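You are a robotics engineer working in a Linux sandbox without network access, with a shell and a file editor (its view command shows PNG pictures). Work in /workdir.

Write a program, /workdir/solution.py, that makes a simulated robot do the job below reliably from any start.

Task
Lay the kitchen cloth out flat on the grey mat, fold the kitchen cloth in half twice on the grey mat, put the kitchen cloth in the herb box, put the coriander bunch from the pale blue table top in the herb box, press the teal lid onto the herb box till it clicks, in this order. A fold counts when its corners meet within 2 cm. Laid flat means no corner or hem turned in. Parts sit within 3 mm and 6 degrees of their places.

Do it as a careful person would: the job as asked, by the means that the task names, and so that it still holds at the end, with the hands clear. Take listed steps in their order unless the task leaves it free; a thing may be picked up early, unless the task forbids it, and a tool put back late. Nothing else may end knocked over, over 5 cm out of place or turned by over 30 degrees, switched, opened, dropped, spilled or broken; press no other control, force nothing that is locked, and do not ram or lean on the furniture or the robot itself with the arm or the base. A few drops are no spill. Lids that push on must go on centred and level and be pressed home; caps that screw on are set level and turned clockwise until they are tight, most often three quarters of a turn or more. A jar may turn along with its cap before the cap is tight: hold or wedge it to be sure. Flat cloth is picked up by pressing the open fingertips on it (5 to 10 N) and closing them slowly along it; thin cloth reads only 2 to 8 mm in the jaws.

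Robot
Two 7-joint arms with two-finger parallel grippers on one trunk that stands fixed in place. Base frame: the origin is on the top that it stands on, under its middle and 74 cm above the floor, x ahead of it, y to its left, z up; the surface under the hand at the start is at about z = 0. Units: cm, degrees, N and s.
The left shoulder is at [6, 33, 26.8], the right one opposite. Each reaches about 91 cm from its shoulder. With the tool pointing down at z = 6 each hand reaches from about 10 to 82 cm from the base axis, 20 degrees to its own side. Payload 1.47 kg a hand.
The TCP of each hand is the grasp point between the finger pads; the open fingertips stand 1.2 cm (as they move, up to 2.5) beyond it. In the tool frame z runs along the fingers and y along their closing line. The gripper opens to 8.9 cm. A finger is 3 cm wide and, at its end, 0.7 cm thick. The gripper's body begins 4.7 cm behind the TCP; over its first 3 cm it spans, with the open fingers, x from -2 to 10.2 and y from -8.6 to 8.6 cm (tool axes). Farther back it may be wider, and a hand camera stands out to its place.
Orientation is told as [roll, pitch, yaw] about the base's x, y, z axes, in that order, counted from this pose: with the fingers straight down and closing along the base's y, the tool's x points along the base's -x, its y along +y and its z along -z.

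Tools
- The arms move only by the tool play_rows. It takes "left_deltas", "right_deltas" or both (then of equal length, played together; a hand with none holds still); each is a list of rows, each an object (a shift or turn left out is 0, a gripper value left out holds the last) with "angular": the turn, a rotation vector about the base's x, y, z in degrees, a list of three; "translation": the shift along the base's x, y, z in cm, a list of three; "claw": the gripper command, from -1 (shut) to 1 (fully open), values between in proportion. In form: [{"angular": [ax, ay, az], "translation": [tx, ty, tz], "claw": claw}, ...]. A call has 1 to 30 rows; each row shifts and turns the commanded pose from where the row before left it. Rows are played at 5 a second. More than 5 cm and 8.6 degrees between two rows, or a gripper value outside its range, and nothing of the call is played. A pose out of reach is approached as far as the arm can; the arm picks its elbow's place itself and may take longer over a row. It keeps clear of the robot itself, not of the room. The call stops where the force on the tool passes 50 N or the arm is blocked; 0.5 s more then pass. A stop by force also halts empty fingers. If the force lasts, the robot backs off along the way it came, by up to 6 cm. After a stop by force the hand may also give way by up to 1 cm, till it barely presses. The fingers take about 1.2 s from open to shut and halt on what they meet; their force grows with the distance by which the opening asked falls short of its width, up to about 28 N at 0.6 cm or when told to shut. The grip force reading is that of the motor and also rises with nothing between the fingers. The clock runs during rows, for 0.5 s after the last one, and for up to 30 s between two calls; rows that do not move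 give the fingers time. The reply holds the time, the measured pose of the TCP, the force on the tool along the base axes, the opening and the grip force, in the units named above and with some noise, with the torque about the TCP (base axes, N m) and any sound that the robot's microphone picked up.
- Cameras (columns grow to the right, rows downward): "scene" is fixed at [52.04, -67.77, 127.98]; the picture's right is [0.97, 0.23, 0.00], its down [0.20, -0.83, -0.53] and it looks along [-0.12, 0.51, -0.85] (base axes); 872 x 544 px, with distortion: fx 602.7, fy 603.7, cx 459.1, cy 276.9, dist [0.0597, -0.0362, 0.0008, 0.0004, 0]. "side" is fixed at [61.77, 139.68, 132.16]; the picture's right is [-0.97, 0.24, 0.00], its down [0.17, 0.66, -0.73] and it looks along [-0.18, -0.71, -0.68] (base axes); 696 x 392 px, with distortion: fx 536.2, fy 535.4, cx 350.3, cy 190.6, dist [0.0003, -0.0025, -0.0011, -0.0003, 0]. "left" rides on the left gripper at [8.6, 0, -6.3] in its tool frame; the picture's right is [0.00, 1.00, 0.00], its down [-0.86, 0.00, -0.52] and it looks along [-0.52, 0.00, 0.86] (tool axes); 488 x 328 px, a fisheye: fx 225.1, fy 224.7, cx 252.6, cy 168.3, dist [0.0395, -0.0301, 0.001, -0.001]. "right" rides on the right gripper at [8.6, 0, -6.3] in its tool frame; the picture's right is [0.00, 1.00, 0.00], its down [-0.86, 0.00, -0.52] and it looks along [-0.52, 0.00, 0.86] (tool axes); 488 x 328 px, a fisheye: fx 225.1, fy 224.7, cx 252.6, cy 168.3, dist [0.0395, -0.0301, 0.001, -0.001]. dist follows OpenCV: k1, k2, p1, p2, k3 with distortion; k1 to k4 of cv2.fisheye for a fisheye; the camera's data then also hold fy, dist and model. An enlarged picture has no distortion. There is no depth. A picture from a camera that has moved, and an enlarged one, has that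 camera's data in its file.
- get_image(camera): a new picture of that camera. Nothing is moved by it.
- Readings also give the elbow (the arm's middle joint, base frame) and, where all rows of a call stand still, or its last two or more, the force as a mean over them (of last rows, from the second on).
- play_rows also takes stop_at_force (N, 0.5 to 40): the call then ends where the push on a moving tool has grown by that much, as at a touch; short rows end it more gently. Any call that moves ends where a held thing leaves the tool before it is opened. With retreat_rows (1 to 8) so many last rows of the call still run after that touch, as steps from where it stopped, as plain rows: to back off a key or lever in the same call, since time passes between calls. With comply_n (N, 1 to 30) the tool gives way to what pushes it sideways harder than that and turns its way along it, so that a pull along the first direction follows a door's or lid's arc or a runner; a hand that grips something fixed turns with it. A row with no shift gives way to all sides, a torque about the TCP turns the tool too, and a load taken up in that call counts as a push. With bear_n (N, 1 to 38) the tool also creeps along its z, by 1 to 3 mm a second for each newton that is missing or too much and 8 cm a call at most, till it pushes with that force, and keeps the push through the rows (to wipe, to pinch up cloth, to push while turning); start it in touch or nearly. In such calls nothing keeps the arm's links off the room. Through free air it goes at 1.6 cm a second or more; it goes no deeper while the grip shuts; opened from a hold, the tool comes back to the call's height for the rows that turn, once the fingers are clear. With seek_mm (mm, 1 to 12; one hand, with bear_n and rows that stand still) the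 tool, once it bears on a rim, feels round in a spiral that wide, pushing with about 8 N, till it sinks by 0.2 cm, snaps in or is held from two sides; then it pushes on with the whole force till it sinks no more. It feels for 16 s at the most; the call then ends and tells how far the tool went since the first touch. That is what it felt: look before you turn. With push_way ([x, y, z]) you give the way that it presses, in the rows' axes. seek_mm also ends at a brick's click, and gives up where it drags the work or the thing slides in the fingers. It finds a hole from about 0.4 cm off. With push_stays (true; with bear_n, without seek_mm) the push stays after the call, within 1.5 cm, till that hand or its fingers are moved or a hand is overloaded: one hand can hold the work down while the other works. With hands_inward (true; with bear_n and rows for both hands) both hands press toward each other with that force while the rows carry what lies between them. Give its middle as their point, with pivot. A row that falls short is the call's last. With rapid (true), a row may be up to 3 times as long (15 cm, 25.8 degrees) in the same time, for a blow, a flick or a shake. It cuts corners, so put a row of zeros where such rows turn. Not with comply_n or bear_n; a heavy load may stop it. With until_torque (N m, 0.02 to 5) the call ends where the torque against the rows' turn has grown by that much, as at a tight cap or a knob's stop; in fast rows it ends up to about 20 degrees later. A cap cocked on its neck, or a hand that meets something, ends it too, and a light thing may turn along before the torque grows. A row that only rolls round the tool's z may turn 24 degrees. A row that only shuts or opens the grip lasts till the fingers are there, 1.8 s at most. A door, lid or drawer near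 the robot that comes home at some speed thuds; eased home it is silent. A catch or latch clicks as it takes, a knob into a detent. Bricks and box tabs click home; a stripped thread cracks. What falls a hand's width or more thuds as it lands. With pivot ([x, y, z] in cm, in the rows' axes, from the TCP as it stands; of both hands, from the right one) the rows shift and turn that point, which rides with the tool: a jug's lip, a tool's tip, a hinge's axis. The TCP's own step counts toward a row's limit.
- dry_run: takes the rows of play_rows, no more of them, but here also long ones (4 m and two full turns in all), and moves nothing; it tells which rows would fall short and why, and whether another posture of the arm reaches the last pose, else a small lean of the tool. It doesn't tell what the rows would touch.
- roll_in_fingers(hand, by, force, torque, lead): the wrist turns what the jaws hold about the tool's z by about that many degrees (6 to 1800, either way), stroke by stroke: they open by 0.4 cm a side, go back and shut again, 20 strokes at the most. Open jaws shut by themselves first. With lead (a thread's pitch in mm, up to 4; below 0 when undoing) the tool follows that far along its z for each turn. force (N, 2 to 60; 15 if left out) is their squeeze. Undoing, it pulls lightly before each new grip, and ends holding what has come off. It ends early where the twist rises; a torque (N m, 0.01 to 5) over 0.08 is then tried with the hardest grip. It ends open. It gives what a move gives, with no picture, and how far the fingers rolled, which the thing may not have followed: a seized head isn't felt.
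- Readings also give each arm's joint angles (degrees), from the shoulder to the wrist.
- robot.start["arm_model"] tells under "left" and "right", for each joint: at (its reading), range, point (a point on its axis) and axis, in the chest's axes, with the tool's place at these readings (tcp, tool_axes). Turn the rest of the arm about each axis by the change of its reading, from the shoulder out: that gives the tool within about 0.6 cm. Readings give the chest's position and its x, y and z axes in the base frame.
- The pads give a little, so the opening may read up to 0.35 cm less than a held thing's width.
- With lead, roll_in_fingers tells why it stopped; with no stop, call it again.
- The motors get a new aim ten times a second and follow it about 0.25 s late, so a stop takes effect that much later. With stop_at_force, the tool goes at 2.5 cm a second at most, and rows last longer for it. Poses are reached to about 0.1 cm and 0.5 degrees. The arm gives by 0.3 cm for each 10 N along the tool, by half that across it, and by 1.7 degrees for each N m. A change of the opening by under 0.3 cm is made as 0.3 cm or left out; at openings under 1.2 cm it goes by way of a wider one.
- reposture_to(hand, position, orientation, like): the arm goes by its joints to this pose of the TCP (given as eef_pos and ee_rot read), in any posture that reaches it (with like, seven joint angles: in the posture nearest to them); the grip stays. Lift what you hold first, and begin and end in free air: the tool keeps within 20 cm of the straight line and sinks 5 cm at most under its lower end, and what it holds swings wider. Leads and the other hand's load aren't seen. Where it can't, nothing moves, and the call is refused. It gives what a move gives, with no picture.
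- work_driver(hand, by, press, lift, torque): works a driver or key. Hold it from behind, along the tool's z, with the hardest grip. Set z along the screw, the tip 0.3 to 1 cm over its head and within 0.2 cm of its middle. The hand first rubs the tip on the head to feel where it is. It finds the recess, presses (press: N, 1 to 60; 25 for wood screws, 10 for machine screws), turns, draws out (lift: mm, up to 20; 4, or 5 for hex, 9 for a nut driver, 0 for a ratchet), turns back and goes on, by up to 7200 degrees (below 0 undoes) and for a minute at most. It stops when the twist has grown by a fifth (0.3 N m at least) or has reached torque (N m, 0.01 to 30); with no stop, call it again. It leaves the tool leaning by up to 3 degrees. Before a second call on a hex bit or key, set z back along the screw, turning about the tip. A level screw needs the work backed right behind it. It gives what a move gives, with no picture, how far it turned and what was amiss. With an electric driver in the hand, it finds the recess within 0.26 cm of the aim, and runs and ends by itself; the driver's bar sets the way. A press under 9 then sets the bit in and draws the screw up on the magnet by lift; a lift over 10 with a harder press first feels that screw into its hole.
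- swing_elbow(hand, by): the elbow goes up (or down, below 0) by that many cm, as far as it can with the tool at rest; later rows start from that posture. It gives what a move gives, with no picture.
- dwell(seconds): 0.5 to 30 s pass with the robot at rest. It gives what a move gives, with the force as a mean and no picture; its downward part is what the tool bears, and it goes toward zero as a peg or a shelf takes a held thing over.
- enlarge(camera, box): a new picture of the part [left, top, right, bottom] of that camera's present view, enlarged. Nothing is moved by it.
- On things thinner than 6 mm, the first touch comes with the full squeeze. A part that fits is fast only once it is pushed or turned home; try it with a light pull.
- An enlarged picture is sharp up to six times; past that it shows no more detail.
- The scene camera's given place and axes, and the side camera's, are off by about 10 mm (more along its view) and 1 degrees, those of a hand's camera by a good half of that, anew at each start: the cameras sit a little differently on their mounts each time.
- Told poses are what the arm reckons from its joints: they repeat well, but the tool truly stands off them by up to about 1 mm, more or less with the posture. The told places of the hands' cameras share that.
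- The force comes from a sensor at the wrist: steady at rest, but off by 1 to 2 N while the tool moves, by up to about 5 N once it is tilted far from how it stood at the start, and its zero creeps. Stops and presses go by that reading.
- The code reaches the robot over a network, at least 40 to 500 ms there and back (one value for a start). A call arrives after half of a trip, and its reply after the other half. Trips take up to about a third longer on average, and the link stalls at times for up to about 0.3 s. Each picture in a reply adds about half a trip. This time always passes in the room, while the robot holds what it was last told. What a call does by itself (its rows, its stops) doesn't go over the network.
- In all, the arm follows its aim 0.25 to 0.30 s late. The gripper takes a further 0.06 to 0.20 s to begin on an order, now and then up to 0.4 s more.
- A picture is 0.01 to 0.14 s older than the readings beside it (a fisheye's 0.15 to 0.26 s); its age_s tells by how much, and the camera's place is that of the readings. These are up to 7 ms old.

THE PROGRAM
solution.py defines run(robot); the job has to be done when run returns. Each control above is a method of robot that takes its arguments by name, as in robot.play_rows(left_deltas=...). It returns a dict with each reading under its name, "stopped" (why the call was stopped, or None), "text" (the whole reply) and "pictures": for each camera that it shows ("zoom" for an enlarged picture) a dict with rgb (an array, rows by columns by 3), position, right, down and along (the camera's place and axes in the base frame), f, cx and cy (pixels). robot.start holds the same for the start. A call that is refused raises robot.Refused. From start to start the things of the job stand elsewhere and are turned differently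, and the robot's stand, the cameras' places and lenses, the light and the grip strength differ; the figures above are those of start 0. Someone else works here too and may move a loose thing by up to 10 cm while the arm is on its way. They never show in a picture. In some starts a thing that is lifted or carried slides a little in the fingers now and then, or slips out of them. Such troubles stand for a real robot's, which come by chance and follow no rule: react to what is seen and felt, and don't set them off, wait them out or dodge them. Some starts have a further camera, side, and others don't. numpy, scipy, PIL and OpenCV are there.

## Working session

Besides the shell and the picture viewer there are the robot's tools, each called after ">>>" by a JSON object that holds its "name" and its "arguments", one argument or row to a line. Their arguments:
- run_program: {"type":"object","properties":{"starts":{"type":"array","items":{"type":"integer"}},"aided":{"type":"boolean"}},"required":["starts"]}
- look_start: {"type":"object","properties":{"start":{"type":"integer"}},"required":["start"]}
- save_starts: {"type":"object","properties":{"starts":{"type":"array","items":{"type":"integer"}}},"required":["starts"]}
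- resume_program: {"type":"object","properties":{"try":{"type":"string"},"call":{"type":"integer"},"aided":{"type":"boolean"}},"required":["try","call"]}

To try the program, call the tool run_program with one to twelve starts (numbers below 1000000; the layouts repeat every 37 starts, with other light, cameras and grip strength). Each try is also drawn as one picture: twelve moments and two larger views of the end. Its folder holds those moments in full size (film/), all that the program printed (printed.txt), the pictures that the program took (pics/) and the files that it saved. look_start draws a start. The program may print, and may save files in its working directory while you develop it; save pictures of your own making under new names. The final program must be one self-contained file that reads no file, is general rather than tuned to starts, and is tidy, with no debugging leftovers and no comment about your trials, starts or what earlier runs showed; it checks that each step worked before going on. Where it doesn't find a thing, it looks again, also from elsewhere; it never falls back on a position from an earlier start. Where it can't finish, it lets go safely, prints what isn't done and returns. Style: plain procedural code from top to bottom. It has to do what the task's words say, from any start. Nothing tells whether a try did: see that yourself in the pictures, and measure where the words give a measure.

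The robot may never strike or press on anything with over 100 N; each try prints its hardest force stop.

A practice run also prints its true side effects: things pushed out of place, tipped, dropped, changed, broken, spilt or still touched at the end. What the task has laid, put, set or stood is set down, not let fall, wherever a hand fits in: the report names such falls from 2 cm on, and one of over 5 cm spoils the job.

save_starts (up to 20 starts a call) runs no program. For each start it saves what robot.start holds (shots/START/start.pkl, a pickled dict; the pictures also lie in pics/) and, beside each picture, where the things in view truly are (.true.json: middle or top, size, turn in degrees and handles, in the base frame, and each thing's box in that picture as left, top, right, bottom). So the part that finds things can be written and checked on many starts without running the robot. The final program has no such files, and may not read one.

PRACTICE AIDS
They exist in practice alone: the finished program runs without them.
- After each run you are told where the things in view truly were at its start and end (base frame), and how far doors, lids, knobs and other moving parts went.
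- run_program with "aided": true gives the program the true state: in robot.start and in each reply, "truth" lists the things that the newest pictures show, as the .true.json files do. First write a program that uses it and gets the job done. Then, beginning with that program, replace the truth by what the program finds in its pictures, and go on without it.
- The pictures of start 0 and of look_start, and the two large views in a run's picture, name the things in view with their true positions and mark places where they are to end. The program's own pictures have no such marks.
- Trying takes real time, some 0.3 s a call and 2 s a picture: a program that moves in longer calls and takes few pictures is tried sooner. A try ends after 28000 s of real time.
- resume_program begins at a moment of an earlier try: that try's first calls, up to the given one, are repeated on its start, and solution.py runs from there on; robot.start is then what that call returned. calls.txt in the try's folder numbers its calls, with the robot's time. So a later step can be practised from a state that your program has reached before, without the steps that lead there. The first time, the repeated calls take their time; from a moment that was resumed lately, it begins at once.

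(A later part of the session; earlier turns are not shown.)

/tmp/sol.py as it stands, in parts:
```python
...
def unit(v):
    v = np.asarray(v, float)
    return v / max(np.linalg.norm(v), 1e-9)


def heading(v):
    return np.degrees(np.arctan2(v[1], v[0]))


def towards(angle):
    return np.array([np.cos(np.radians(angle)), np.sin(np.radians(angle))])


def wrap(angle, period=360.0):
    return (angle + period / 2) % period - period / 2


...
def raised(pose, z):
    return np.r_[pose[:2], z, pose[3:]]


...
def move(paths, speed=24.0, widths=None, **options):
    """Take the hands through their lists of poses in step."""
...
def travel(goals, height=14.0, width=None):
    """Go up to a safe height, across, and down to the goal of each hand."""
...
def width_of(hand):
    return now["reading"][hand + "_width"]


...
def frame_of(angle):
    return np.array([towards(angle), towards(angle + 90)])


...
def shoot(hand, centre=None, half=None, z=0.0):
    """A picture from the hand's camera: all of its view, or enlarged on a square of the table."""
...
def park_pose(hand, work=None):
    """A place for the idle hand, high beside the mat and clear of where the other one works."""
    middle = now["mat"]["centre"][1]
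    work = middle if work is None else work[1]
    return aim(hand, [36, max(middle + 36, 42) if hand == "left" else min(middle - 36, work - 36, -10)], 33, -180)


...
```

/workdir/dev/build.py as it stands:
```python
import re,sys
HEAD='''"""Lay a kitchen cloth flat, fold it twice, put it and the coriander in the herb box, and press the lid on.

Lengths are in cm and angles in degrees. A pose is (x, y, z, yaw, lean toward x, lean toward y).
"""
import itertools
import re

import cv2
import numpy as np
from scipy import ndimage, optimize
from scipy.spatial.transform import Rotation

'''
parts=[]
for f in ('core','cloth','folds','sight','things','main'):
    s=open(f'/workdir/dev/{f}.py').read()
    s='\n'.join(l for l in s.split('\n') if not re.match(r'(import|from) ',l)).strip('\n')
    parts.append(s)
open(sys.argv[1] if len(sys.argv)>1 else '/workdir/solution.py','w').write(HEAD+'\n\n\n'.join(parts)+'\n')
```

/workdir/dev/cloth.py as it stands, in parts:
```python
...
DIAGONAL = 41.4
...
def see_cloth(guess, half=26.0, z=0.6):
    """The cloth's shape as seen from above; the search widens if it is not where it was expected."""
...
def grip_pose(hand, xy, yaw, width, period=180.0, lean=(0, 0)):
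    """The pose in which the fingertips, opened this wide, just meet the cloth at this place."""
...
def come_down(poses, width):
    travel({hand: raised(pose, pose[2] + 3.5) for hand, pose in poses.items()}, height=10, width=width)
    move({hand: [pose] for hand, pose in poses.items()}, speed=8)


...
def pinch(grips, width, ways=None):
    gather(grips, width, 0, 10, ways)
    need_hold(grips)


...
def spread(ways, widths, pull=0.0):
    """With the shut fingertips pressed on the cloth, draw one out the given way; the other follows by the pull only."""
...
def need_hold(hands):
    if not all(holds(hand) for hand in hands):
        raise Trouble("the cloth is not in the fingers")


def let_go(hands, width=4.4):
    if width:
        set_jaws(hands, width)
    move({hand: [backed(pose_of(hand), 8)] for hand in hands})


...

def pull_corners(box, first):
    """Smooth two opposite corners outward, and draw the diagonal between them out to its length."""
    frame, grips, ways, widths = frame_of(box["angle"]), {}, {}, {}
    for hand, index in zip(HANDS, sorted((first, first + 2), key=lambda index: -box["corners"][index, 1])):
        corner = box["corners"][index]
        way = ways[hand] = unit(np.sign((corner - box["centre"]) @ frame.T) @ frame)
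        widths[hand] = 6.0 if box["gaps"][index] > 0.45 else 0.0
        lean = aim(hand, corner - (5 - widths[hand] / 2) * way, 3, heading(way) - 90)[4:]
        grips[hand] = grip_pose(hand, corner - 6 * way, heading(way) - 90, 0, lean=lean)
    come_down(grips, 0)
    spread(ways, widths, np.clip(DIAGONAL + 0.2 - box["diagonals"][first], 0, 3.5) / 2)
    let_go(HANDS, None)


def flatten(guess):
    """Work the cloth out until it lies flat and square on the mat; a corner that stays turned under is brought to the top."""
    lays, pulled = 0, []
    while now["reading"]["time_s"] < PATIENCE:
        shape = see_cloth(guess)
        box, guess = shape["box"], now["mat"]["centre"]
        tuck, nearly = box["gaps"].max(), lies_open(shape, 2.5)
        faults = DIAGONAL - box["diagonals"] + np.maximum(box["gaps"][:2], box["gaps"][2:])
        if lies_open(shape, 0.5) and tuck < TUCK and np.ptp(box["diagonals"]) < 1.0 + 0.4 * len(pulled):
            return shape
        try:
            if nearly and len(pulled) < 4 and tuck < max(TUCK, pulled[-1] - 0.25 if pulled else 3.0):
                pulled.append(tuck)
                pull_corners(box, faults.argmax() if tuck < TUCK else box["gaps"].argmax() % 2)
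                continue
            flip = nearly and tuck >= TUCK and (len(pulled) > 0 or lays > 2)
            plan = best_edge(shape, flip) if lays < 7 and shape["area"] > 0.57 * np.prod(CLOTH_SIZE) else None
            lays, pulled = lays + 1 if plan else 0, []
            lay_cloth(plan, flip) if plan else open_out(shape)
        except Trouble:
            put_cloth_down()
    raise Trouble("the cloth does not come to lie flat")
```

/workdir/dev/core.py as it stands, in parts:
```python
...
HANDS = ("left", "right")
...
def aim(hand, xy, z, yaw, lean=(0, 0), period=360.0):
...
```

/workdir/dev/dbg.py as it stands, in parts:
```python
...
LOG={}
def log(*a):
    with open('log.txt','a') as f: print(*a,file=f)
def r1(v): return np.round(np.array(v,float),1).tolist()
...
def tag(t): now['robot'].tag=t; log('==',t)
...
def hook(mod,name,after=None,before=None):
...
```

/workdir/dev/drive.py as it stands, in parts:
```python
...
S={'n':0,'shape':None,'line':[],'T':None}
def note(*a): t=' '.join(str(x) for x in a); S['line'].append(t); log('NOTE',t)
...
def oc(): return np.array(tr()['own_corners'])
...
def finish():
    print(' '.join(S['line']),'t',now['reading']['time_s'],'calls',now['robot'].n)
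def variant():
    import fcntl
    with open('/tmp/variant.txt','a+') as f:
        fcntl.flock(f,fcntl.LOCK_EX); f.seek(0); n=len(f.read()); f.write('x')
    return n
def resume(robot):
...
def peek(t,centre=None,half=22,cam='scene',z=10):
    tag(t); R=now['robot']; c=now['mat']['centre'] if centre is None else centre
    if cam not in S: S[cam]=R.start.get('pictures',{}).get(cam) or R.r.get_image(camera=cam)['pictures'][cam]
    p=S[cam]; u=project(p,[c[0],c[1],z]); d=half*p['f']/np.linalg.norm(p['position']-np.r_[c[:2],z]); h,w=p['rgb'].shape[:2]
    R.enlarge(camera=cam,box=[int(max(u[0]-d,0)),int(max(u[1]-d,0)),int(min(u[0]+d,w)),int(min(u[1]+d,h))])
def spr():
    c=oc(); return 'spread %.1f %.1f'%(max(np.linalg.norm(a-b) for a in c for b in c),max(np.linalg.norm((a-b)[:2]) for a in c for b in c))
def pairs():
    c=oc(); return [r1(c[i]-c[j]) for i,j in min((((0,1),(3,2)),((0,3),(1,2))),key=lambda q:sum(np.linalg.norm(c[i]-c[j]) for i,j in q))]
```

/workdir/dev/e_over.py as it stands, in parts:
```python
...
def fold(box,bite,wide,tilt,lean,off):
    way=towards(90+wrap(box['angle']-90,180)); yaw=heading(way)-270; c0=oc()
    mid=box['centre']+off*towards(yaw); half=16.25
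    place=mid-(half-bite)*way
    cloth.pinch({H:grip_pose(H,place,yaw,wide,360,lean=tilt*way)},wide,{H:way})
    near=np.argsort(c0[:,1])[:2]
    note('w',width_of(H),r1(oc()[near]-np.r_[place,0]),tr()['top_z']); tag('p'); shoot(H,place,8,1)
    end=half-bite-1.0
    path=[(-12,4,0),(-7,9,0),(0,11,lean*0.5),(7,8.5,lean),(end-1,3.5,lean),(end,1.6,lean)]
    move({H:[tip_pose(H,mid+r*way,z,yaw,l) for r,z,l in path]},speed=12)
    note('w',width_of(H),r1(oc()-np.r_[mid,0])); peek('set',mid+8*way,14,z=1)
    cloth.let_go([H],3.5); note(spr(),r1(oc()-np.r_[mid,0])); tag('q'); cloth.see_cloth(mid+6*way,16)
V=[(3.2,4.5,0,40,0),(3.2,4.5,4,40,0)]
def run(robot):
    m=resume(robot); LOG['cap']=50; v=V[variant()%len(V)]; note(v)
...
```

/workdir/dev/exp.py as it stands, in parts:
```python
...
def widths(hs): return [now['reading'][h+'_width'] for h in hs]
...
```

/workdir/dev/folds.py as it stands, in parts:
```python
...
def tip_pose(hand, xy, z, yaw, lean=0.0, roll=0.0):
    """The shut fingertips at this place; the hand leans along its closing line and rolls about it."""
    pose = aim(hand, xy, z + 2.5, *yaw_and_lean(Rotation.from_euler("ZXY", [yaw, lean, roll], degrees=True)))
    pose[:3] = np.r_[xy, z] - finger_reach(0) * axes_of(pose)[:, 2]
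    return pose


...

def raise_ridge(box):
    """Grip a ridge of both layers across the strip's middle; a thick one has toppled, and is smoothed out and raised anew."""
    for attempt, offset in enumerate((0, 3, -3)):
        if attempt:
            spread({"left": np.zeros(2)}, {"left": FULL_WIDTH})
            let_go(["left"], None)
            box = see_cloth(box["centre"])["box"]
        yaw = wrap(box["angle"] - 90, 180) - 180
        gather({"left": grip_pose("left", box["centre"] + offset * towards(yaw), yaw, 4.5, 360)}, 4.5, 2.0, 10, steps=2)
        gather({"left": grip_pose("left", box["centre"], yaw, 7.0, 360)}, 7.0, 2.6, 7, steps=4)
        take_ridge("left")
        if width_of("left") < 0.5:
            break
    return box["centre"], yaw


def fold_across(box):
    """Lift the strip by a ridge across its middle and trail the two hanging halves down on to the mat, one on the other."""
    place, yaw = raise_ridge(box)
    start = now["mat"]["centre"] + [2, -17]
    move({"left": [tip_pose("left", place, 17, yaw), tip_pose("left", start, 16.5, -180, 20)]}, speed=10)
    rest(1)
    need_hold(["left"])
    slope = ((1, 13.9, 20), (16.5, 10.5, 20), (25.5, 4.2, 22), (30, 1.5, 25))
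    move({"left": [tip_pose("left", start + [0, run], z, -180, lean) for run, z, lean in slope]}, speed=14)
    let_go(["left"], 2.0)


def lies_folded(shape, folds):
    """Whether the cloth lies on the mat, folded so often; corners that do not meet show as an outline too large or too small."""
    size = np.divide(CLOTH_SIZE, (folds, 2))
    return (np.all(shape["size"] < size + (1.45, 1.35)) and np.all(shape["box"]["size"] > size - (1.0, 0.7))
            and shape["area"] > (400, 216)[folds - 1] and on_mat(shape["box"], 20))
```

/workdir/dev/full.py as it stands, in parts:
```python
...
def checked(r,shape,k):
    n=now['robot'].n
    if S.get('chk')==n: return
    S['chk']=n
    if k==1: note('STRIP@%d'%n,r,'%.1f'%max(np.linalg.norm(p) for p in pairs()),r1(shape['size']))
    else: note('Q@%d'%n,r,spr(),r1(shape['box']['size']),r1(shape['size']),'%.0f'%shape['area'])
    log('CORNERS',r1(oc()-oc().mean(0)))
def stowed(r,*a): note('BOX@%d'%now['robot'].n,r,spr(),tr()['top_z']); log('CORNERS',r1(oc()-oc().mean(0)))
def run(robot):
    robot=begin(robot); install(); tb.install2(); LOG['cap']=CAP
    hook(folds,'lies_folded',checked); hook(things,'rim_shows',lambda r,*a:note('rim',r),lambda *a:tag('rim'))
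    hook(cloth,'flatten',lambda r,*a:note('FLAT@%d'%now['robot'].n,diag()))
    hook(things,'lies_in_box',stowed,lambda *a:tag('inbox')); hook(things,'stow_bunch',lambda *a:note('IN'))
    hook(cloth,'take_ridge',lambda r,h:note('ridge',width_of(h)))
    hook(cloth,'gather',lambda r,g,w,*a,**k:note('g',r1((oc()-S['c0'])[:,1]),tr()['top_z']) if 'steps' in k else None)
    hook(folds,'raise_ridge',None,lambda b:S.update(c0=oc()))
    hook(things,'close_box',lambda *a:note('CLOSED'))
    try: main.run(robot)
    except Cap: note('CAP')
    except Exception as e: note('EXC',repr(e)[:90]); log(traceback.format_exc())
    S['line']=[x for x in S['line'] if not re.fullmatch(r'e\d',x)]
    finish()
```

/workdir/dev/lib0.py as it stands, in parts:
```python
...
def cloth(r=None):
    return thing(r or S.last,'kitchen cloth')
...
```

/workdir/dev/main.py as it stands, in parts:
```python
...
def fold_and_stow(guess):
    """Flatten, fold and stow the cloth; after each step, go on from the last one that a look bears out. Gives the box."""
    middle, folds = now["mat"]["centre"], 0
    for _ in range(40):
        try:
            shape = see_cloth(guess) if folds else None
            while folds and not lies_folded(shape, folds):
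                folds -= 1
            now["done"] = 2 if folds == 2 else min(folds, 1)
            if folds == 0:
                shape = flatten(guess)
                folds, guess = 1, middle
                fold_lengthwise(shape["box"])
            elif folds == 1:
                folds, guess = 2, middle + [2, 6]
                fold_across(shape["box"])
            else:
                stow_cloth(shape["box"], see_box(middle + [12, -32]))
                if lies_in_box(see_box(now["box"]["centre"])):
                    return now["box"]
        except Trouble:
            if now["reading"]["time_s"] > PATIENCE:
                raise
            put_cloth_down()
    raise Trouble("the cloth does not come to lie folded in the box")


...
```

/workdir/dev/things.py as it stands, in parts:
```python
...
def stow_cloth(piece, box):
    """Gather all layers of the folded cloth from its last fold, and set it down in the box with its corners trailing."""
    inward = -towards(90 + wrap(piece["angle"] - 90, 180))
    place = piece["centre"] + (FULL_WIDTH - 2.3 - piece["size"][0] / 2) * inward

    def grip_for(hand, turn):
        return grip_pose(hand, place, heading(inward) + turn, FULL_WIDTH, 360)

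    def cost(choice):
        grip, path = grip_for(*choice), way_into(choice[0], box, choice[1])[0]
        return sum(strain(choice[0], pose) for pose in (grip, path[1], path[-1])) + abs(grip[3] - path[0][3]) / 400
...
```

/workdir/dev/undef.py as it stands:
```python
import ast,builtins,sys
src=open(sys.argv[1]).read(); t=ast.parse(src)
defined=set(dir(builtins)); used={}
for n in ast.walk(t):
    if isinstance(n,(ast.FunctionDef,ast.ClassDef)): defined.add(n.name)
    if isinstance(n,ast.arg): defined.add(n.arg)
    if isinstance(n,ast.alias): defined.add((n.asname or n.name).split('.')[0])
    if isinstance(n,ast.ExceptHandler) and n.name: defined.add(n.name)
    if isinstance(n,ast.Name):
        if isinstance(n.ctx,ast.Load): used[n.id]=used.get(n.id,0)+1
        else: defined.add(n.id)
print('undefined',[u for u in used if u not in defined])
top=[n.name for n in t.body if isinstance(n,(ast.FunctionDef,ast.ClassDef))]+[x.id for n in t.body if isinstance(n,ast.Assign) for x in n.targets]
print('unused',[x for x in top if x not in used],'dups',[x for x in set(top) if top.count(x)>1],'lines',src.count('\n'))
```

>>> {"name": "resume_program", "arguments": {
  "try": "165_start4",
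  "call": 99,
  "aided": true
}}

```text
start 4: the program ran to its end; ended at 232 s after 15 calls; force stops 0; side effects: none; picture: runs/183_start4/film.png
truly, at the start (base frame, cm): kitchen cloth middle [23.2, 41.8, 1.7], its own corners [[16.8, 34.8, 0.1], [25.2, 31.7, 0.1], [29.5, 47.7, 0.1], [17.4, 52.8, 0.2]], 32% lying open; grey mat top [36.4, 8.0, 0.3], turned -90.0 degrees; herb box top [47.1, -27.7, 0.4], turned 24.0 degrees; coriander bunch middle [10.6, -13.5, 1.7], turned -72.0 degrees; herb box middle [47.1, -27.7, 3.5], turned 24.0 degrees; herb box lid middle [54.4, 41.9, 1.8], turned -167.0 degrees
truly, at the end (base frame, cm): kitchen cloth middle [39.8, 16.2, 0.7], its own corners [[33.8, 21.7, 2.3], [34.2, 23.6, 0.9], [34.6, 24.5, 0.6], [33.9, 24.5, 0.4]], 27% lying open; grey mat top [36.4, 8.0, 0.3], turned -90.0 degrees; herb box top [47.1, -27.7, 0.4], turned 24.0 degrees; coriander bunch middle [10.6, -13.5, 1.7], turned -72.0 degrees; herb box middle [47.1, -27.7, 3.5], turned 24.0 degrees; herb box lid middle [54.4, 41.9, 1.8], turned -167.0 degrees; rack post middle [34.4, -45.0, 10.1], turned -90.0 degrees; rack post middle [40.4, -45.0, 10.1], turned -90.0 degrees; rack post middle [28.4, -45.0, 10.1], turned -90.0 degrees; rack post middle [22.4, -45.0, 10.1], turned -90.0 degrees; post holder middle [31.4, -45.0, 1.8], turned -90.0 degrees; yellow basket middle [33.4, -59.5, 3.1], turned 0.0 degrees
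(3.2, 4.5, 0, 40, 0) w 0.56 [[-5.7, -1.2, 0.5], [-4.9, -1.9, 2.1]] 2.2 w 0.52 [[-6.1, 11.3, 1.6], [-5.2, 11.5, 3.0], [-5.5, 16.2, 0.6], [-6.1, 16.2, 0.4]] spread 3.4 2.9 [[-6.2, 13.7, 2.3], [-5.8, 15.6, 0.9], [-5.4, 16.5, 0.6], [-6.1, 16.5, 0.4]] [0.27] t 231.6 calls 12
```

>>> {"name": "resume_program", "arguments": {
  "try": "165_start4",
  "call": 99,
  "aided": true
}}

```text
start 4: the program ran to its end; ended at 233 s after 15 calls; force stops 0; side effects: none; picture: runs/184_start4/film.png
truly, at the start (base frame, cm): kitchen cloth middle [23.2, 41.8, 1.7], its own corners [[16.8, 34.8, 0.1], [25.2, 31.7, 0.1], [29.5, 47.7, 0.1], [17.4, 52.8, 0.2]], 32% lying open; grey mat top [36.4, 8.0, 0.3], turned -90.0 degrees; herb box top [47.1, -27.7, 0.4], turned 24.0 degrees; coriander bunch middle [10.6, -13.5, 1.7], turned -72.0 degrees; herb box middle [47.1, -27.7, 3.5], turned 24.0 degrees; herb box lid middle [54.4, 41.9, 1.8], turned -167.0 degrees
truly, at the end (base frame, cm): kitchen cloth middle [39.9, 16.2, 0.7], its own corners [[34.1, 22.7, 2.0], [34.3, 23.4, 0.7], [34.6, 24.5, 0.6], [33.9, 24.5, 0.4]], 26% lying open; grey mat top [36.4, 8.0, 0.3], turned -90.0 degrees; herb box top [47.1, -27.7, 0.4], turned 24.0 degrees; coriander bunch middle [10.6, -13.5, 1.7], turned -72.0 degrees; herb box middle [47.1, -27.7, 3.5], turned 24.0 degrees; herb box lid middle [54.4, 41.9, 1.8], turned -167.0 degrees; rack post middle [34.4, -45.0, 10.1], turned -90.0 degrees; rack post middle [40.4, -45.0, 10.1], turned -90.0 degrees; rack post middle [28.4, -45.0, 10.1], turned -90.0 degrees; rack post middle [22.4, -45.0, 10.1], turned -90.0 degrees; post holder middle [31.4, -45.0, 1.8], turned -90.0 degrees; yellow basket middle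 [33.4, -59.5, 3.1], turned 0.0 degrees
(3.2, 4.5, 4, 40, 0) w 0.96 [[-5.7, -1.3, 0.4], [-5.1, -1.8, 2.2]] 2.2 w 1.0 [[-6.0, 11.9, 1.9], [-5.5, 13.8, 3.0], [-5.4, 16.3, 0.6], [-6.1, 16.3, 0.4]] spread 2.4 1.9 [[-5.9, 14.7, 2.0], [-5.7, 15.4, 0.7], [-5.4, 16.5, 0.6], [-6.1, 16.5, 0.4]] [0.26] t 232.9 calls 12
```

```bash
cd /workdir/dev; python3 show.py 183+184 p,set,q 3 400
```

```text
(no output)
```

View /tmp/m.png

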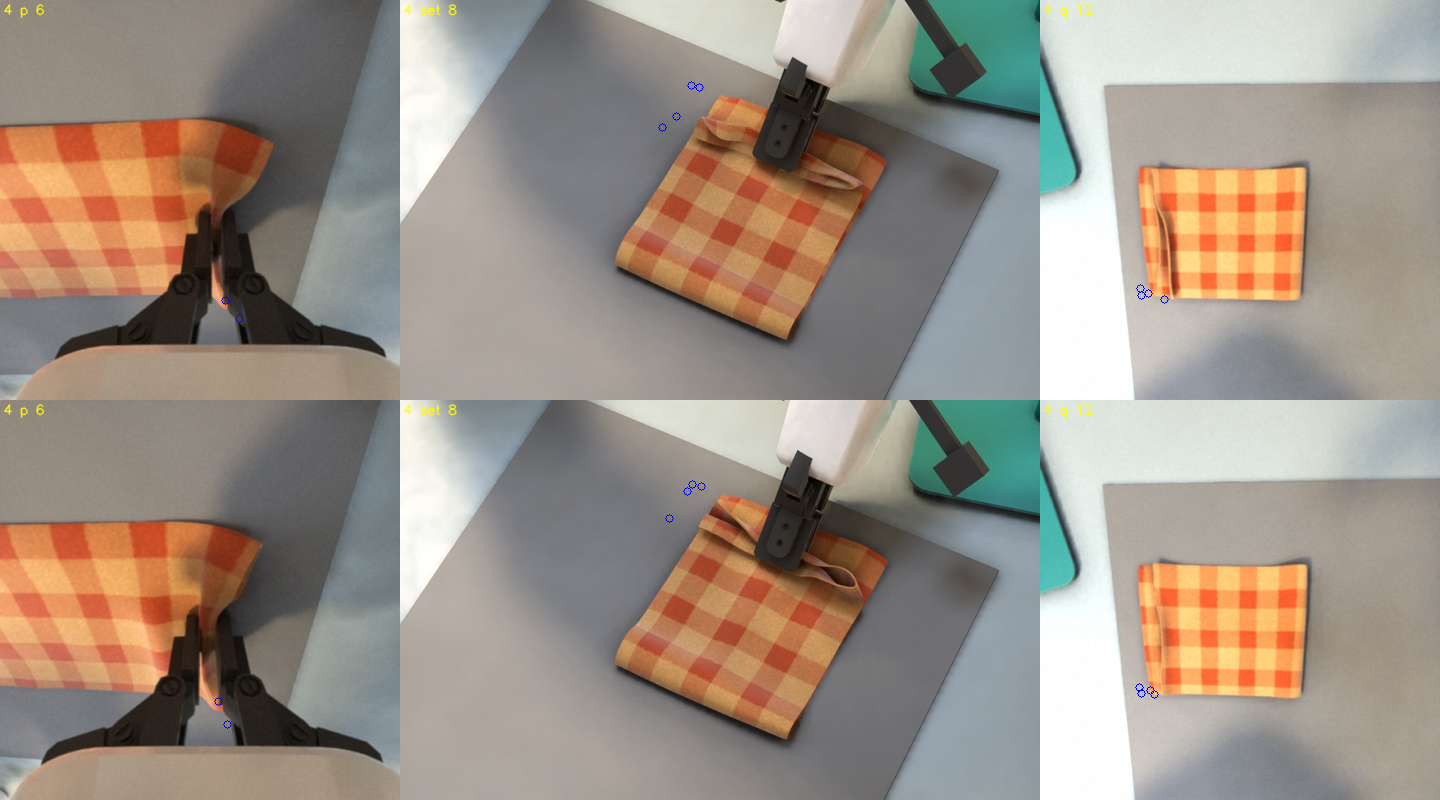

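```bash
cd /workdir/dev; python3 - <<'E'
s=open('e_over.py').read()
s=s.replace("; tag('p'); shoot(H,place,8,1)","").replace("; peek('set',mid+8*way,14,z=1)","").replace("end=half-bite-1.0","end=half-bite-0.5")
s=s.replace("note(spr(),r1(oc()-np.r_[mid,0])); tag('q')","""note(spr(),r1(oc()-np.r_[mid,0]))
    cloth.come_down({H:grip_pose(H,box['centre']+(half-6)*way+3.2*towards(yaw),yaw,0,360)},0); cloth.spread({H:way},{H:7.0}); cloth.let_go([H],None)
    note(spr(),r1(oc()-np.r_[mid,0])); tag('q')""")
s=s.replace("V=[(3.2,4.5,0,40,0),(3.2,4.5,4,40,0)]","V=[(3.2,4.5,0,40,0),(2.4,3.7,0,40,0),(2.4,3.7,3,55,0)]")
open('e_over.py','w').write(s)
E
cp e_over.py ../solution.py; rm -f /tmp/variant.txt
```

```text
(no output)
```

>>> {"name": "resume_program", "arguments": {
  "try": "165_start4",
  "call": 99,
  "aided": true
}}

```text
start 4: the program ran to its end; ended at 239 s after 17 calls; force stops 0; side effects: none; picture: runs/185_start4/film.png
truly, at the start (base frame, cm): kitchen cloth middle [23.2, 41.8, 1.7], its own corners [[16.8, 34.8, 0.1], [25.2, 31.7, 0.1], [29.5, 47.7, 0.1], [17.4, 52.8, 0.2]], 32% lying open; grey mat top [36.4, 8.0, 0.3], turned -90.0 degrees; herb box top [47.1, -27.7, 0.4], turned 24.0 degrees; coriander bunch middle [10.6, -13.5, 1.7], turned -72.0 degrees; herb box middle [47.1, -27.7, 3.5], turned 24.0 degrees; herb box lid middle [54.4, 41.9, 1.8], turned -167.0 degrees
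truly, at the end (base frame, cm): kitchen cloth middle [39.9, 16.6, 0.7], its own corners [[33.7, 23.7, 1.4], [34.1, 24.1, 0.7], [34.6, 24.9, 0.5], [34.0, 24.7, 0.4]], 28% lying open; grey mat top [36.4, 8.0, 0.3], turned -90.0 degrees; herb box top [47.1, -27.7, 0.4], turned 24.0 degrees; coriander bunch middle [10.6, -13.5, 1.7], turned -72.0 degrees; herb box middle [47.1, -27.7, 3.5], turned 24.0 degrees; herb box lid middle [54.4, 41.9, 1.8], turned -167.0 degrees; rack post middle [34.4, -45.0, 10.1], turned -90.0 degrees; rack post middle [40.4, -45.0, 10.1], turned -90.0 degrees; rack post middle [28.4, -45.0, 10.1], turned -90.0 degrees; rack post middle [22.4, -45.0, 10.1], turned -90.0 degrees; post holder middle [31.4, -45.0, 1.8], turned -90.0 degrees; yellow basket middle [33.4, -59.5, 3.1], turned 0.0 degrees
(3.2, 4.5, 0, 40, 0) w 0.52 [[-5.4, -2.1, 0.4], [-4.7, -2.2, 2.0]] 2.1 w 0.48 [[-5.9, 11.4, 1.7], [-5.1, 11.9, 3.1], [-5.4, 16.2, 0.7], [-6.1, 16.2, 0.4]] spread 2.5 1.8 [[-6.2, 14.9, 2.2], [-5.8, 16.0, 0.9], [-5.4, 16.5, 0.6], [-6.1, 16.6, 0.4]] spread 1.7 1.5 [[-6.3, 15.7, 1.4], [-5.9, 16.1, 0.7], [-5.4, 16.9, 0.5], [-6.0, 16.7, 0.4]] [0.28] t 239.1 calls 15
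```

>>> {"name": "resume_program", "arguments": {
  "try": "165_start4",
  "call": 99,
  "aided": true
}}

```text
start 4: the program ran to its end; ended at 239 s after 17 calls; force stops 0; side effects: none; picture: runs/186_start4/film.png
truly, at the start (base frame, cm): kitchen cloth middle [23.2, 41.8, 1.7], its own corners [[16.8, 34.8, 0.1], [25.2, 31.7, 0.1], [29.5, 47.7, 0.1], [17.4, 52.8, 0.2]], 32% lying open; grey mat top [36.4, 8.0, 0.3], turned -90.0 degrees; herb box top [47.1, -27.7, 0.4], turned 24.0 degrees; coriander bunch middle [10.6, -13.5, 1.7], turned -72.0 degrees; herb box middle [47.1, -27.7, 3.5], turned 24.0 degrees; herb box lid middle [54.4, 41.9, 1.8], turned -167.0 degrees
truly, at the end (base frame, cm): kitchen cloth middle [39.1, 15.2, 0.9], its own corners [[28.3, 13.9, 0.7], [34.3, 23.4, 0.7], [34.5, 24.9, 0.5], [33.9, 24.7, 0.4]], 34% lying open; grey mat top [36.4, 8.0, 0.3], turned -90.0 degrees; herb box top [47.1, -27.7, 0.4], turned 24.0 degrees; coriander bunch middle [10.6, -13.5, 1.7], turned -72.0 degrees; herb box middle [47.1, -27.7, 3.5], turned 24.0 degrees; herb box lid middle [54.4, 41.9, 1.8], turned -167.0 degrees; rack post middle [34.4, -45.0, 10.1], turned -90.0 degrees; rack post middle [40.4, -45.0, 10.1], turned -90.0 degrees; rack post middle [28.4, -45.0, 10.1], turned -90.0 degrees; rack post middle [22.4, -45.0, 10.1], turned -90.0 degrees; post holder middle [31.4, -45.0, 1.8], turned -90.0 degrees; yellow basket middle [33.4, -59.5, 3.1], turned 0.0 degrees
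(2.4, 3.7, 0, 40, 0) w 0.24 [[-5.8, -2.5, 0.4], [-5.4, -1.3, 1.8]] 2.0 w 0.2 [[-11.6, 5.0, 0.6], [-5.9, 14.8, 0.9], [-5.5, 16.2, 0.6], [-6.1, 16.2, 0.4]] spread 12.8 12.8 [[-11.6, 5.6, 0.7], [-5.6, 15.2, 0.7], [-5.3, 16.7, 0.6], [-6.1, 16.6, 0.4]] spread 12.6 12.6 [[-11.7, 5.9, 0.7], [-5.7, 15.4, 0.7], [-5.5, 16.9, 0.5], [-6.1, 16.7, 0.4]] [0.34] t 239.0 calls 15
```

>>> {"name": "resume_program", "arguments": {
  "try": "165_start4",
  "call": 99,
  "aided": true
}}

```text
start 4: the program ran to its end; ended at 242 s after 18 calls; force stops 0; side effects: none; picture: runs/187_start4/film.png
truly, at the start (base frame, cm): kitchen cloth middle [23.2, 41.8, 1.7], its own corners [[16.8, 34.8, 0.1], [25.2, 31.7, 0.1], [29.5, 47.7, 0.1], [17.4, 52.8, 0.2]], 32% lying open; grey mat top [36.4, 8.0, 0.3], turned -90.0 degrees; herb box top [47.1, -27.7, 0.4], turned 24.0 degrees; coriander bunch middle [10.6, -13.5, 1.7], turned -72.0 degrees; herb box middle [47.1, -27.7, 3.5], turned 24.0 degrees; herb box lid middle [54.4, 41.9, 1.8], turned -167.0 degrees
truly, at the end (base frame, cm): kitchen cloth middle [40.0, 16.5, 0.7], its own corners [[33.8, 22.8, 1.3], [35.2, 24.6, 0.8], [34.6, 24.9, 0.6], [33.9, 24.9, 0.4]], 28% lying open; grey mat top [36.4, 8.0, 0.3], turned -90.0 degrees; herb box top [47.1, -27.7, 0.4], turned 24.0 degrees; coriander bunch middle [10.6, -13.5, 1.7], turned -72.0 degrees; herb box middle [47.1, -27.7, 3.5], turned 24.0 degrees; herb box lid middle [54.4, 41.9, 1.8], turned -167.0 degrees; rack post middle [34.4, -45.0, 10.1], turned -90.0 degrees; rack post middle [40.4, -45.0, 10.1], turned -90.0 degrees; rack post middle [28.4, -45.0, 10.1], turned -90.0 degrees; rack post middle [22.4, -45.0, 10.1], turned -90.0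 degrees; post holder middle [31.4, -45.0, 1.8], turned -90.0 degrees; yellow basket middle [33.4, -59.5, 3.1], turned 0.0 degrees
(2.4, 3.7, 3, 55, 0) w 0.24 [[-3.9, -2.4, 0.4], [-4.0, -1.5, 2.8]] 3.0 w 0.2 [[-5.7, 13.0, 2.3], [-4.5, 15.6, 1.2], [-5.5, 16.0, 0.6], [-6.2, 16.1, 0.4]] spread 2.9 2.6 [[-6.1, 14.1, 1.8], [-4.9, 16.1, 0.8], [-5.5, 16.6, 0.6], [-6.2, 16.6, 0.4]] spread 2.4 2.3 [[-6.2, 14.8, 1.3], [-4.8, 16.6, 0.8], [-5.4, 16.9, 0.6], [-6.1, 16.9, 0.4]] [0.28] t 241.2 calls 16
```

```bash
cd /workdir/dev; python3 show.py 185+186+187 q 3 450
```

```text
(no output)
```

View /tmp/m.png

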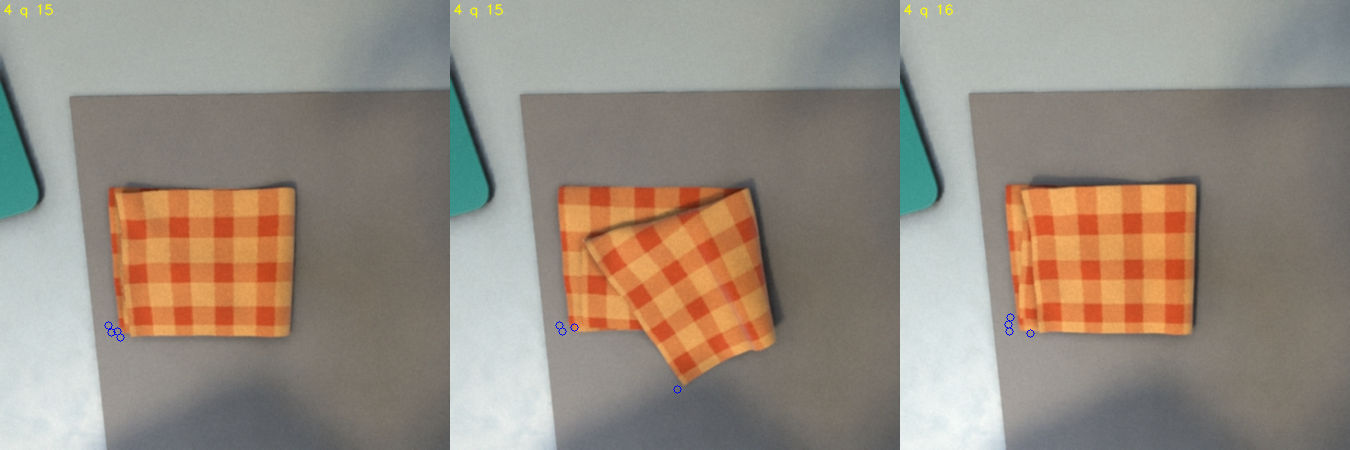

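```bash
cd /workdir/dev; cp folds.py folds_v4.py; python3 - <<'E'
s=open('cloth.py').read()
old=s[s.index('def pull_corners'):s.index('def flatten')]
new='''def smooth_corners(box, pair, widths, pull=0.0):
    """Stroke two corners outward, each by its width; the pull draws the cloth between them out as well."""
    frame, grips, ways, strokes = frame_of(box["angle"]), {}, {}, {}
    for hand, index in zip(HANDS, sorted(pair, key=lambda index: -box["corners"][index, 1])):
        corner, strokes[hand] = box["corners"][index], widths[index]
        way = ways[hand] = unit(np.sign((corner - box["centre"]) @ frame.T) @ frame)
        lean = aim(hand, corner - (5 - widths[index] / 2) * way, 3, heading(way) - 90)[4:]
        grips[hand] = grip_pose(hand, corner - 6 * way, heading(way) - 90, 0, lean=lean)
    come_down(grips, 0)
    spread(ways, strokes, pull)
    let_go(HANDS, None)


def pull_corners(box, first):
    """Smooth two opposite corners, and draw the diagonal between them out to its length."""
    smooth_corners(box, (first, first + 2), 6.0 * (box["gaps"] > 0.45), np.clip(DIAGONAL + 0.2 - box["diagonals"][first], 0, 3.5) / 2)


'''
s=s.replace(old,new)
open('cloth.py','w').write(s)
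s=open('folds.py').read()
old=s[s.index('def raise_ridge'):s.index('def lies_folded')]
new='''def smooth_end(end, way):
    """Stroke the end of the strip outward, to lay down the hem that a pinch has raised."""
    come_down({"left": grip_pose("left", end - 6.5 * way, wrap(heading(way) - 90, 180) - 180, 0, 360)}, 0)
    spread({"left": way}, {"left": 7.5})
    let_go(["left"], None)


def fold_across(box, tries=((3.6, 2), (4.4, 4), (3.2, 4))):
    """Scoop up both layers at the right end of the strip, lay that end on the left one and smooth it down."""
    middle, half, yaw = box["centre"], box["size"][0] / 2, wrap(box["angle"] - 90, 180) - 180
    way, open_side = towards(yaw - 90), 3.2 * towards(yaw)
    travel({"right": park_pose("right")})
    for bite, tilt in tries:
        pinch({"left": grip_pose("left", middle - (half - bite) * way, yaw, bite + 1.3, 360, tilt * way)}, bite + 1.3, {"left": way})
        if width_of("left") > 0.34:
            break
        let_go(["left"], 3.0)
        smooth_end(middle - half * way + open_side, -way)
    need_hold(["left"])
    end = half - bite + 0.1
    arc = ((1 - end, 4, 0), (-7, 9, 0), (0, 11, 20), (7, 8.5, 40), (end - 1, 3.5, 40), (end, 1.9, 40))
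    move({"left": [tip_pose("left", middle + run * way, z, yaw, lean) for run, z, lean in arc]}, speed=12)
    let_go(["left"], 3.0)
    smooth_end(middle + half * way + open_side, way)


'''
s=s.replace(old,new)
open('folds.py','w').write(s)
E
cat > e_over.py <<'E'
import sys; sys.path.insert(0,'/workdir/dev')
from drive import *
V=[((3.6,2),),((4.4,0),),((4.4,4),)]
def run(robot):
    m=resume(robot); LOG['cap']=50; k=variant(); v=V[k%len(V)]; note(v)
    rel=lambda: r1(oc()-np.r_[S['mid'],0])
    hook(cloth,'pinch',lambda *a:note('w',width_of('left'),rel()))
    hook(folds,'smooth_end',lambda *a:note(spr(),rel()),lambda *a:note('pre',rel()))
    try:
        box=cloth.see_cloth(m)['box']; S['mid']=box['centre']
        if k==0:
            cloth.smooth_corners(box,np.argsort(box['corners'][:,0])[:2],[6.0]*4); note('sm',rel()); box=cloth.see_cloth(m)['box']; S['mid']=box['centre']
        folds.fold_across(box,v+v)
        tag('q'); s=cloth.see_cloth(m+[2,8]); note(r1(s['box']['size']),r1(s['size']),'%.0f'%s['area'])
    except Cap: note('CAP')
    except Exception as e: note('EXC',repr(e)[:90]); log(traceback.format_exc())
    finish()
E
cp e_over.py ../solution.py; rm -f /tmp/variant.txt
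```

```text
(no output)
```

>>> {"name": "resume_program", "arguments": {
  "try": "165_start4",
  "call": 99,
  "aided": true
}}

```text
start 4: the program ran to its end; ended at 254 s after 28 calls; force stops 0; side effects: none; picture: runs/188_start4/film.png
truly, at the start (base frame, cm): kitchen cloth middle [23.2, 41.8, 1.7], its own corners [[16.8, 34.8, 0.1], [25.2, 31.7, 0.1], [29.5, 47.7, 0.1], [17.4, 52.8, 0.2]], 32% lying open; grey mat top [36.4, 8.0, 0.3], turned -90.0 degrees; herb box top [47.1, -27.7, 0.4], turned 24.0 degrees; coriander bunch middle [10.6, -13.5, 1.7], turned -72.0 degrees; herb box middle [47.1, -27.7, 3.5], turned 24.0 degrees; herb box lid middle [54.4, 41.9, 1.8], turned -167.0 degrees
truly, at the end (base frame, cm): kitchen cloth middle [39.4, 14.8, 0.8], its own corners [[33.8, 22.2, 1.4], [33.6, 22.4, 0.6], [33.9, 22.7, 0.6], [33.8, 23.1, 0.4]], 26% lying open; grey mat top [36.4, 8.0, 0.3], turned -90.0 degrees; herb box top [47.1, -27.7, 0.4], turned 24.0 degrees; coriander bunch middle [10.6, -13.5, 1.7], turned -72.0 degrees; herb box middle [47.1, -27.7, 3.5], turned 24.0 degrees; herb box lid middle [54.4, 41.9, 1.8], turned -167.0 degrees; rack post middle [34.4, -45.0, 10.1], turned -90.0 degrees; rack post middle [40.4, -45.0, 10.1], turned -90.0 degrees; rack post middle [28.4, -45.0, 10.1], turned -90.0 degrees; rack post middle [22.4, -45.0, 10.1], turned -90.0 degrees; post holder middle [31.4, -45.0, 1.8], turned -90.0 degrees; yellow basket middle [33.4, -59.5, 3.1], turned 0.0 degrees
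((3.6, 2),) [0.51] sm [[-8.4, -17.8, 0.4], [-8.4, -17.3, 1.0], [-6.1, 13.9, 0.6], [-6.2, 14.3, 0.4]] [0.51] w 1.0 [[-6.2, -14.8, 1.3], [-6.1, -13.9, 2.9], [-5.0, 15.9, 0.6], [-5.1, 16.3, 0.4]] pre [[-5.0, 15.8, 1.8], [-5.1, 16.2, 0.6], [-4.8, 16.5, 0.6], [-4.9, 16.8, 0.4]] spread 1.3 0.9 [[-4.9, 16.1, 1.4], [-5.1, 16.3, 0.6], [-4.8, 16.6, 0.6], [-4.9, 17.0, 0.4]] [0.26] [16.2, 13.1] [16.5, 13.5] 215 t 254.2 calls 26
```

>>> {"name": "resume_program", "arguments": {
  "try": "165_start4",
  "call": 99,
  "aided": true
}}

```text
start 4: the program ran to its end; ended at 243 s after 21 calls; force stops 0; side effects: none; picture: runs/189_start4/film.png
truly, at the start (base frame, cm): kitchen cloth middle [23.2, 41.8, 1.7], its own corners [[16.8, 34.8, 0.1], [25.2, 31.7, 0.1], [29.5, 47.7, 0.1], [17.4, 52.8, 0.2]], 32% lying open; grey mat top [36.4, 8.0, 0.3], turned -90.0 degrees; herb box top [47.1, -27.7, 0.4], turned 24.0 degrees; coriander bunch middle [10.6, -13.5, 1.7], turned -72.0 degrees; herb box middle [47.1, -27.7, 3.5], turned 24.0 degrees; herb box lid middle [54.4, 41.9, 1.8], turned -167.0 degrees
truly, at the end (base frame, cm): kitchen cloth middle [39.7, 16.8, 0.8], its own corners [[33.4, 23.5, 1.6], [34.3, 25.5, 0.4], [34.3, 24.3, 0.6], [33.8, 24.2, 0.4]], 28% lying open; grey mat top [36.4, 8.0, 0.3], turned -90.0 degrees; herb box top [47.1, -27.7, 0.4], turned 24.0 degrees; coriander bunch middle [10.6, -13.5, 1.7], turned -72.0 degrees; herb box middle [47.1, -27.7, 3.5], turned 24.0 degrees; herb box lid middle [54.4, 41.9, 1.8], turned -167.0 degrees; rack post middle [34.4, -45.0, 10.1], turned -90.0 degrees; rack post middle [40.4, -45.0, 10.1], turned -90.0 degrees; rack post middle [28.4, -45.0, 10.1], turned -90.0 degrees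; rack post middle [22.4, -45.0, 10.1], turned -90.0 degrees; post holder middle [31.4, -45.0, 1.8], turned -90.0 degrees; yellow basket middle [33.4, -59.5, 3.1], turned 0.0 degrees
((4.4, 0),) [0.51] w 0.92 [[-5.2, -14.1, 1.2], [-4.3, -14.9, 1.1], [-5.3, 15.7, 0.6], [-6.1, 15.8, 0.4]] pre [[-6.2, 14.1, 2.3], [-5.6, 17.3, 1.3], [-5.4, 16.1, 0.6], [-6.1, 16.1, 0.4]] spread 2.5 2.2 [[-6.4, 15.4, 1.6], [-5.5, 17.4, 0.4], [-5.5, 16.2, 0.6], [-6.0, 16.1, 0.4]] [0.28] [17.1, 13.2] [17.9, 13.2] 227 t 242.4 calls 19
```

>>> {"name": "resume_program", "arguments": {
  "try": "165_start4",
  "call": 99,
  "aided": true
}}

```text
start 4: the program ran to its end; ended at 241 s after 20 calls; force stops 0; side effects: none; picture: runs/190_start4/film.png
truly, at the start (base frame, cm): kitchen cloth middle [23.2, 41.8, 1.7], its own corners [[16.8, 34.8, 0.1], [25.2, 31.7, 0.1], [29.5, 47.7, 0.1], [17.4, 52.8, 0.2]], 32% lying open; grey mat top [36.4, 8.0, 0.3], turned -90.0 degrees; herb box top [47.1, -27.7, 0.4], turned 24.0 degrees; coriander bunch middle [10.6, -13.5, 1.7], turned -72.0 degrees; herb box middle [47.1, -27.7, 3.5], turned 24.0 degrees; herb box lid middle [54.4, 41.9, 1.8], turned -167.0 degrees
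truly, at the end (base frame, cm): kitchen cloth middle [39.9, 16.4, 0.7], its own corners [[34.0, 23.4, 1.5], [34.7, 24.4, 0.8], [34.4, 24.4, 0.6], [33.9, 24.4, 0.4]], 26% lying open; grey mat top [36.4, 8.0, 0.3], turned -90.0 degrees; herb box top [47.1, -27.7, 0.4], turned 24.0 degrees; coriander bunch middle [10.6, -13.5, 1.7], turned -72.0 degrees; herb box middle [47.1, -27.7, 3.5], turned 24.0 degrees; herb box lid middle [54.4, 41.9, 1.8], turned -167.0 degrees; rack post middle [34.4, -45.0, 10.1], turned -90.0 degrees; rack post middle [40.4, -45.0, 10.1], turned -90.0 degrees; rack post middle [28.4, -45.0, 10.1], turned -90.0 degrees; rack post middle [22.4, -45.0, 10.1], turned -90.0 degrees; post holder middle [31.4, -45.0, 1.8], turned -90.0 degrees; yellow basket middle [33.4, -59.5, 3.1], turned 0.0 degrees
((4.4, 4),) [0.51] w 0.6 [[-5.0, -13.9, 1.8], [-4.6, -11.8, 3.1], [-5.3, 15.9, 0.6], [-6.0, 16.0, 0.4]] pre [[-5.8, 13.9, 2.2], [-5.0, 16.2, 0.9], [-5.3, 16.2, 0.6], [-6.0, 16.3, 0.4]] spread 1.5 1.2 [[-5.8, 15.3, 1.5], [-5.1, 16.3, 0.8], [-5.4, 16.3, 0.6], [-5.9, 16.3, 0.4]] [0.26] [16.6, 13.1] [17.0, 13.4] 221 t 240.6 calls 18
```

```bash
cd /workdir/dev; python3 show.py 188+189+190 q 3 450
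```

```text
(no output)
```

View /tmp/m.png

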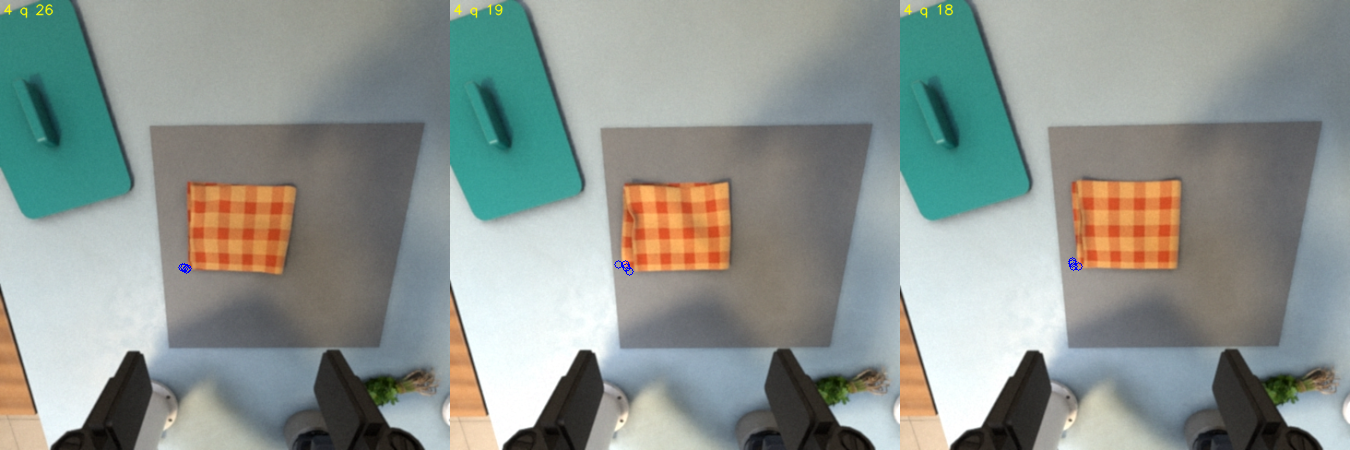

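```bash
cd /workdir/dev; python3 - <<'E'
s=open('folds.py').read()
s=s.replace('def fold_across(box, tries=((3.6, 2), (4.4, 4), (3.2, 4))):','def fold_across(box):')
s=s.replace('''    middle, half, yaw = box["centre"]''','''    smooth_corners(box, np.argsort(box["corners"][:, 0])[:2], [6.0] * 4)
    box = see_cloth(box["centre"])["box"]
    middle, half, yaw = box["centre"]''')
s=s.replace('''    travel({"right": park_pose("right")})
    for bite, tilt in tries:''','''    for bite, tilt in ((3.6, 3), (4.2, 4), (3.4, 5)):''')
s=s.replace('3.2 * towards(yaw)','4.2 * towards(yaw)').replace('end = half - bite + 0.1','end = half - bite + 0.4')
s=s.replace('(400, 216)[folds - 1]','(400, 203)[folds - 1]')
open('folds.py','w').write(s)
s=open('things.py').read()
s=s.replace('inward = -towards(90 + wrap(piece["angle"] - 90, 180))','inward = towards(90 + wrap(piece["angle"] - 90, 180))')
open('things.py','w').write(s)
s=open('main.py').read()
s=s.replace('middle + [2, 6]','middle + [3, 8]')
open('main.py','w').write(s)
s=open('full.py').read()
a=s.index("    hook(cloth,'gather'"); b=s.index("    hook(things,'close_box'")
s=s[:a]+"""    hook(folds,'fold_across',lambda *a:S.update(f2=0),lambda b:S.update(f2=1))
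    hook(cloth,'pinch',lambda *a:note('w',width_of('left')) if S.get('f2') else None)
    hook(cloth,'smooth_corners',lambda *a:note('sm %.1f'%max(np.linalg.norm(p) for p in pairs())) if S.get('f2') else None)
"""+s[b:]
s=s.replace("log('CORNERS',r1(oc()-oc().mean(0)))\ndef stowed","log('CORNERS',r1(oc()-oc().mean(0)))\n    if k==2: note(str(r1(oc()-oc().mean(0))).replace(' ',''))\ndef stowed").replace('CAP=230','CAP=250')
open('full.py','w').write(s)
E
sed -n '/^def smooth_end/,$p' folds.py; python3 build.py && python3 undef.py ../solution.py; cp full.py ../solution.py
```

```text
def smooth_end(end, way):
    """Stroke the end of the strip outward, to lay down the hem that a pinch has raised."""
    come_down({"left": grip_pose("left", end - 6.5 * way, wrap(heading(way) - 90, 180) - 180, 0, 360)}, 0)
    spread({"left": way}, {"left": 7.5})
    let_go(["left"], None)


def fold_across(box):
    """Scoop up both layers at the right end of the strip, lay that end on the left one and smooth it down."""
    smooth_corners(box, np.argsort(box["corners"][:, 0])[:2], [6.0] * 4)
    box = see_cloth(box["centre"])["box"]
    middle, half, yaw = box["centre"], box["size"][0] / 2, wrap(box["angle"] - 90, 180) - 180
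    way, open_side = towards(yaw - 90), 4.2 * towards(yaw)
    for bite, tilt in ((3.6, 3), (4.2, 4), (3.4, 5)):
        pinch({"left": grip_pose("left", middle - (half - bite) * way, yaw, bite + 1.3, 360, tilt * way)}, bite + 1.3, {"left": way})
        if width_of("left") > 0.34:
            break
        let_go(["left"], 3.0)
        smooth_end(middle - half * way + open_side, -way)
    need_hold(["left"])
    end = half - bite + 0.4
    arc = ((1 - end, 4, 0), (-7, 9, 0), (0, 11, 20), (7, 8.5, 40), (end - 1, 3.5, 40), (end, 1.9, 40))
    move({"left": [tip_pose("left", middle + run * way, z, yaw, lean) for run, z, lean in arc]}, speed=12)
    let_go(["left"], 3.0)
    smooth_end(middle + half * way + open_side, way)


def lies_folded(shape, folds):
    """Whether the cloth lies on the mat, folded so often; corners that do not meet show as an outline too large or too small."""
    size = np.divide(CLOTH_SIZE, (folds, 2))
    return (np.all(shape["size"] < size + (1.45, 1.35)) and np.all(shape["box"]["size"] > size - (1.0, 0.7))
            and shape["area"] > (400, 203)[folds - 1] and on_mat(shape["box"], 20))
undefined []
unused [] dups [] lines 1554
```

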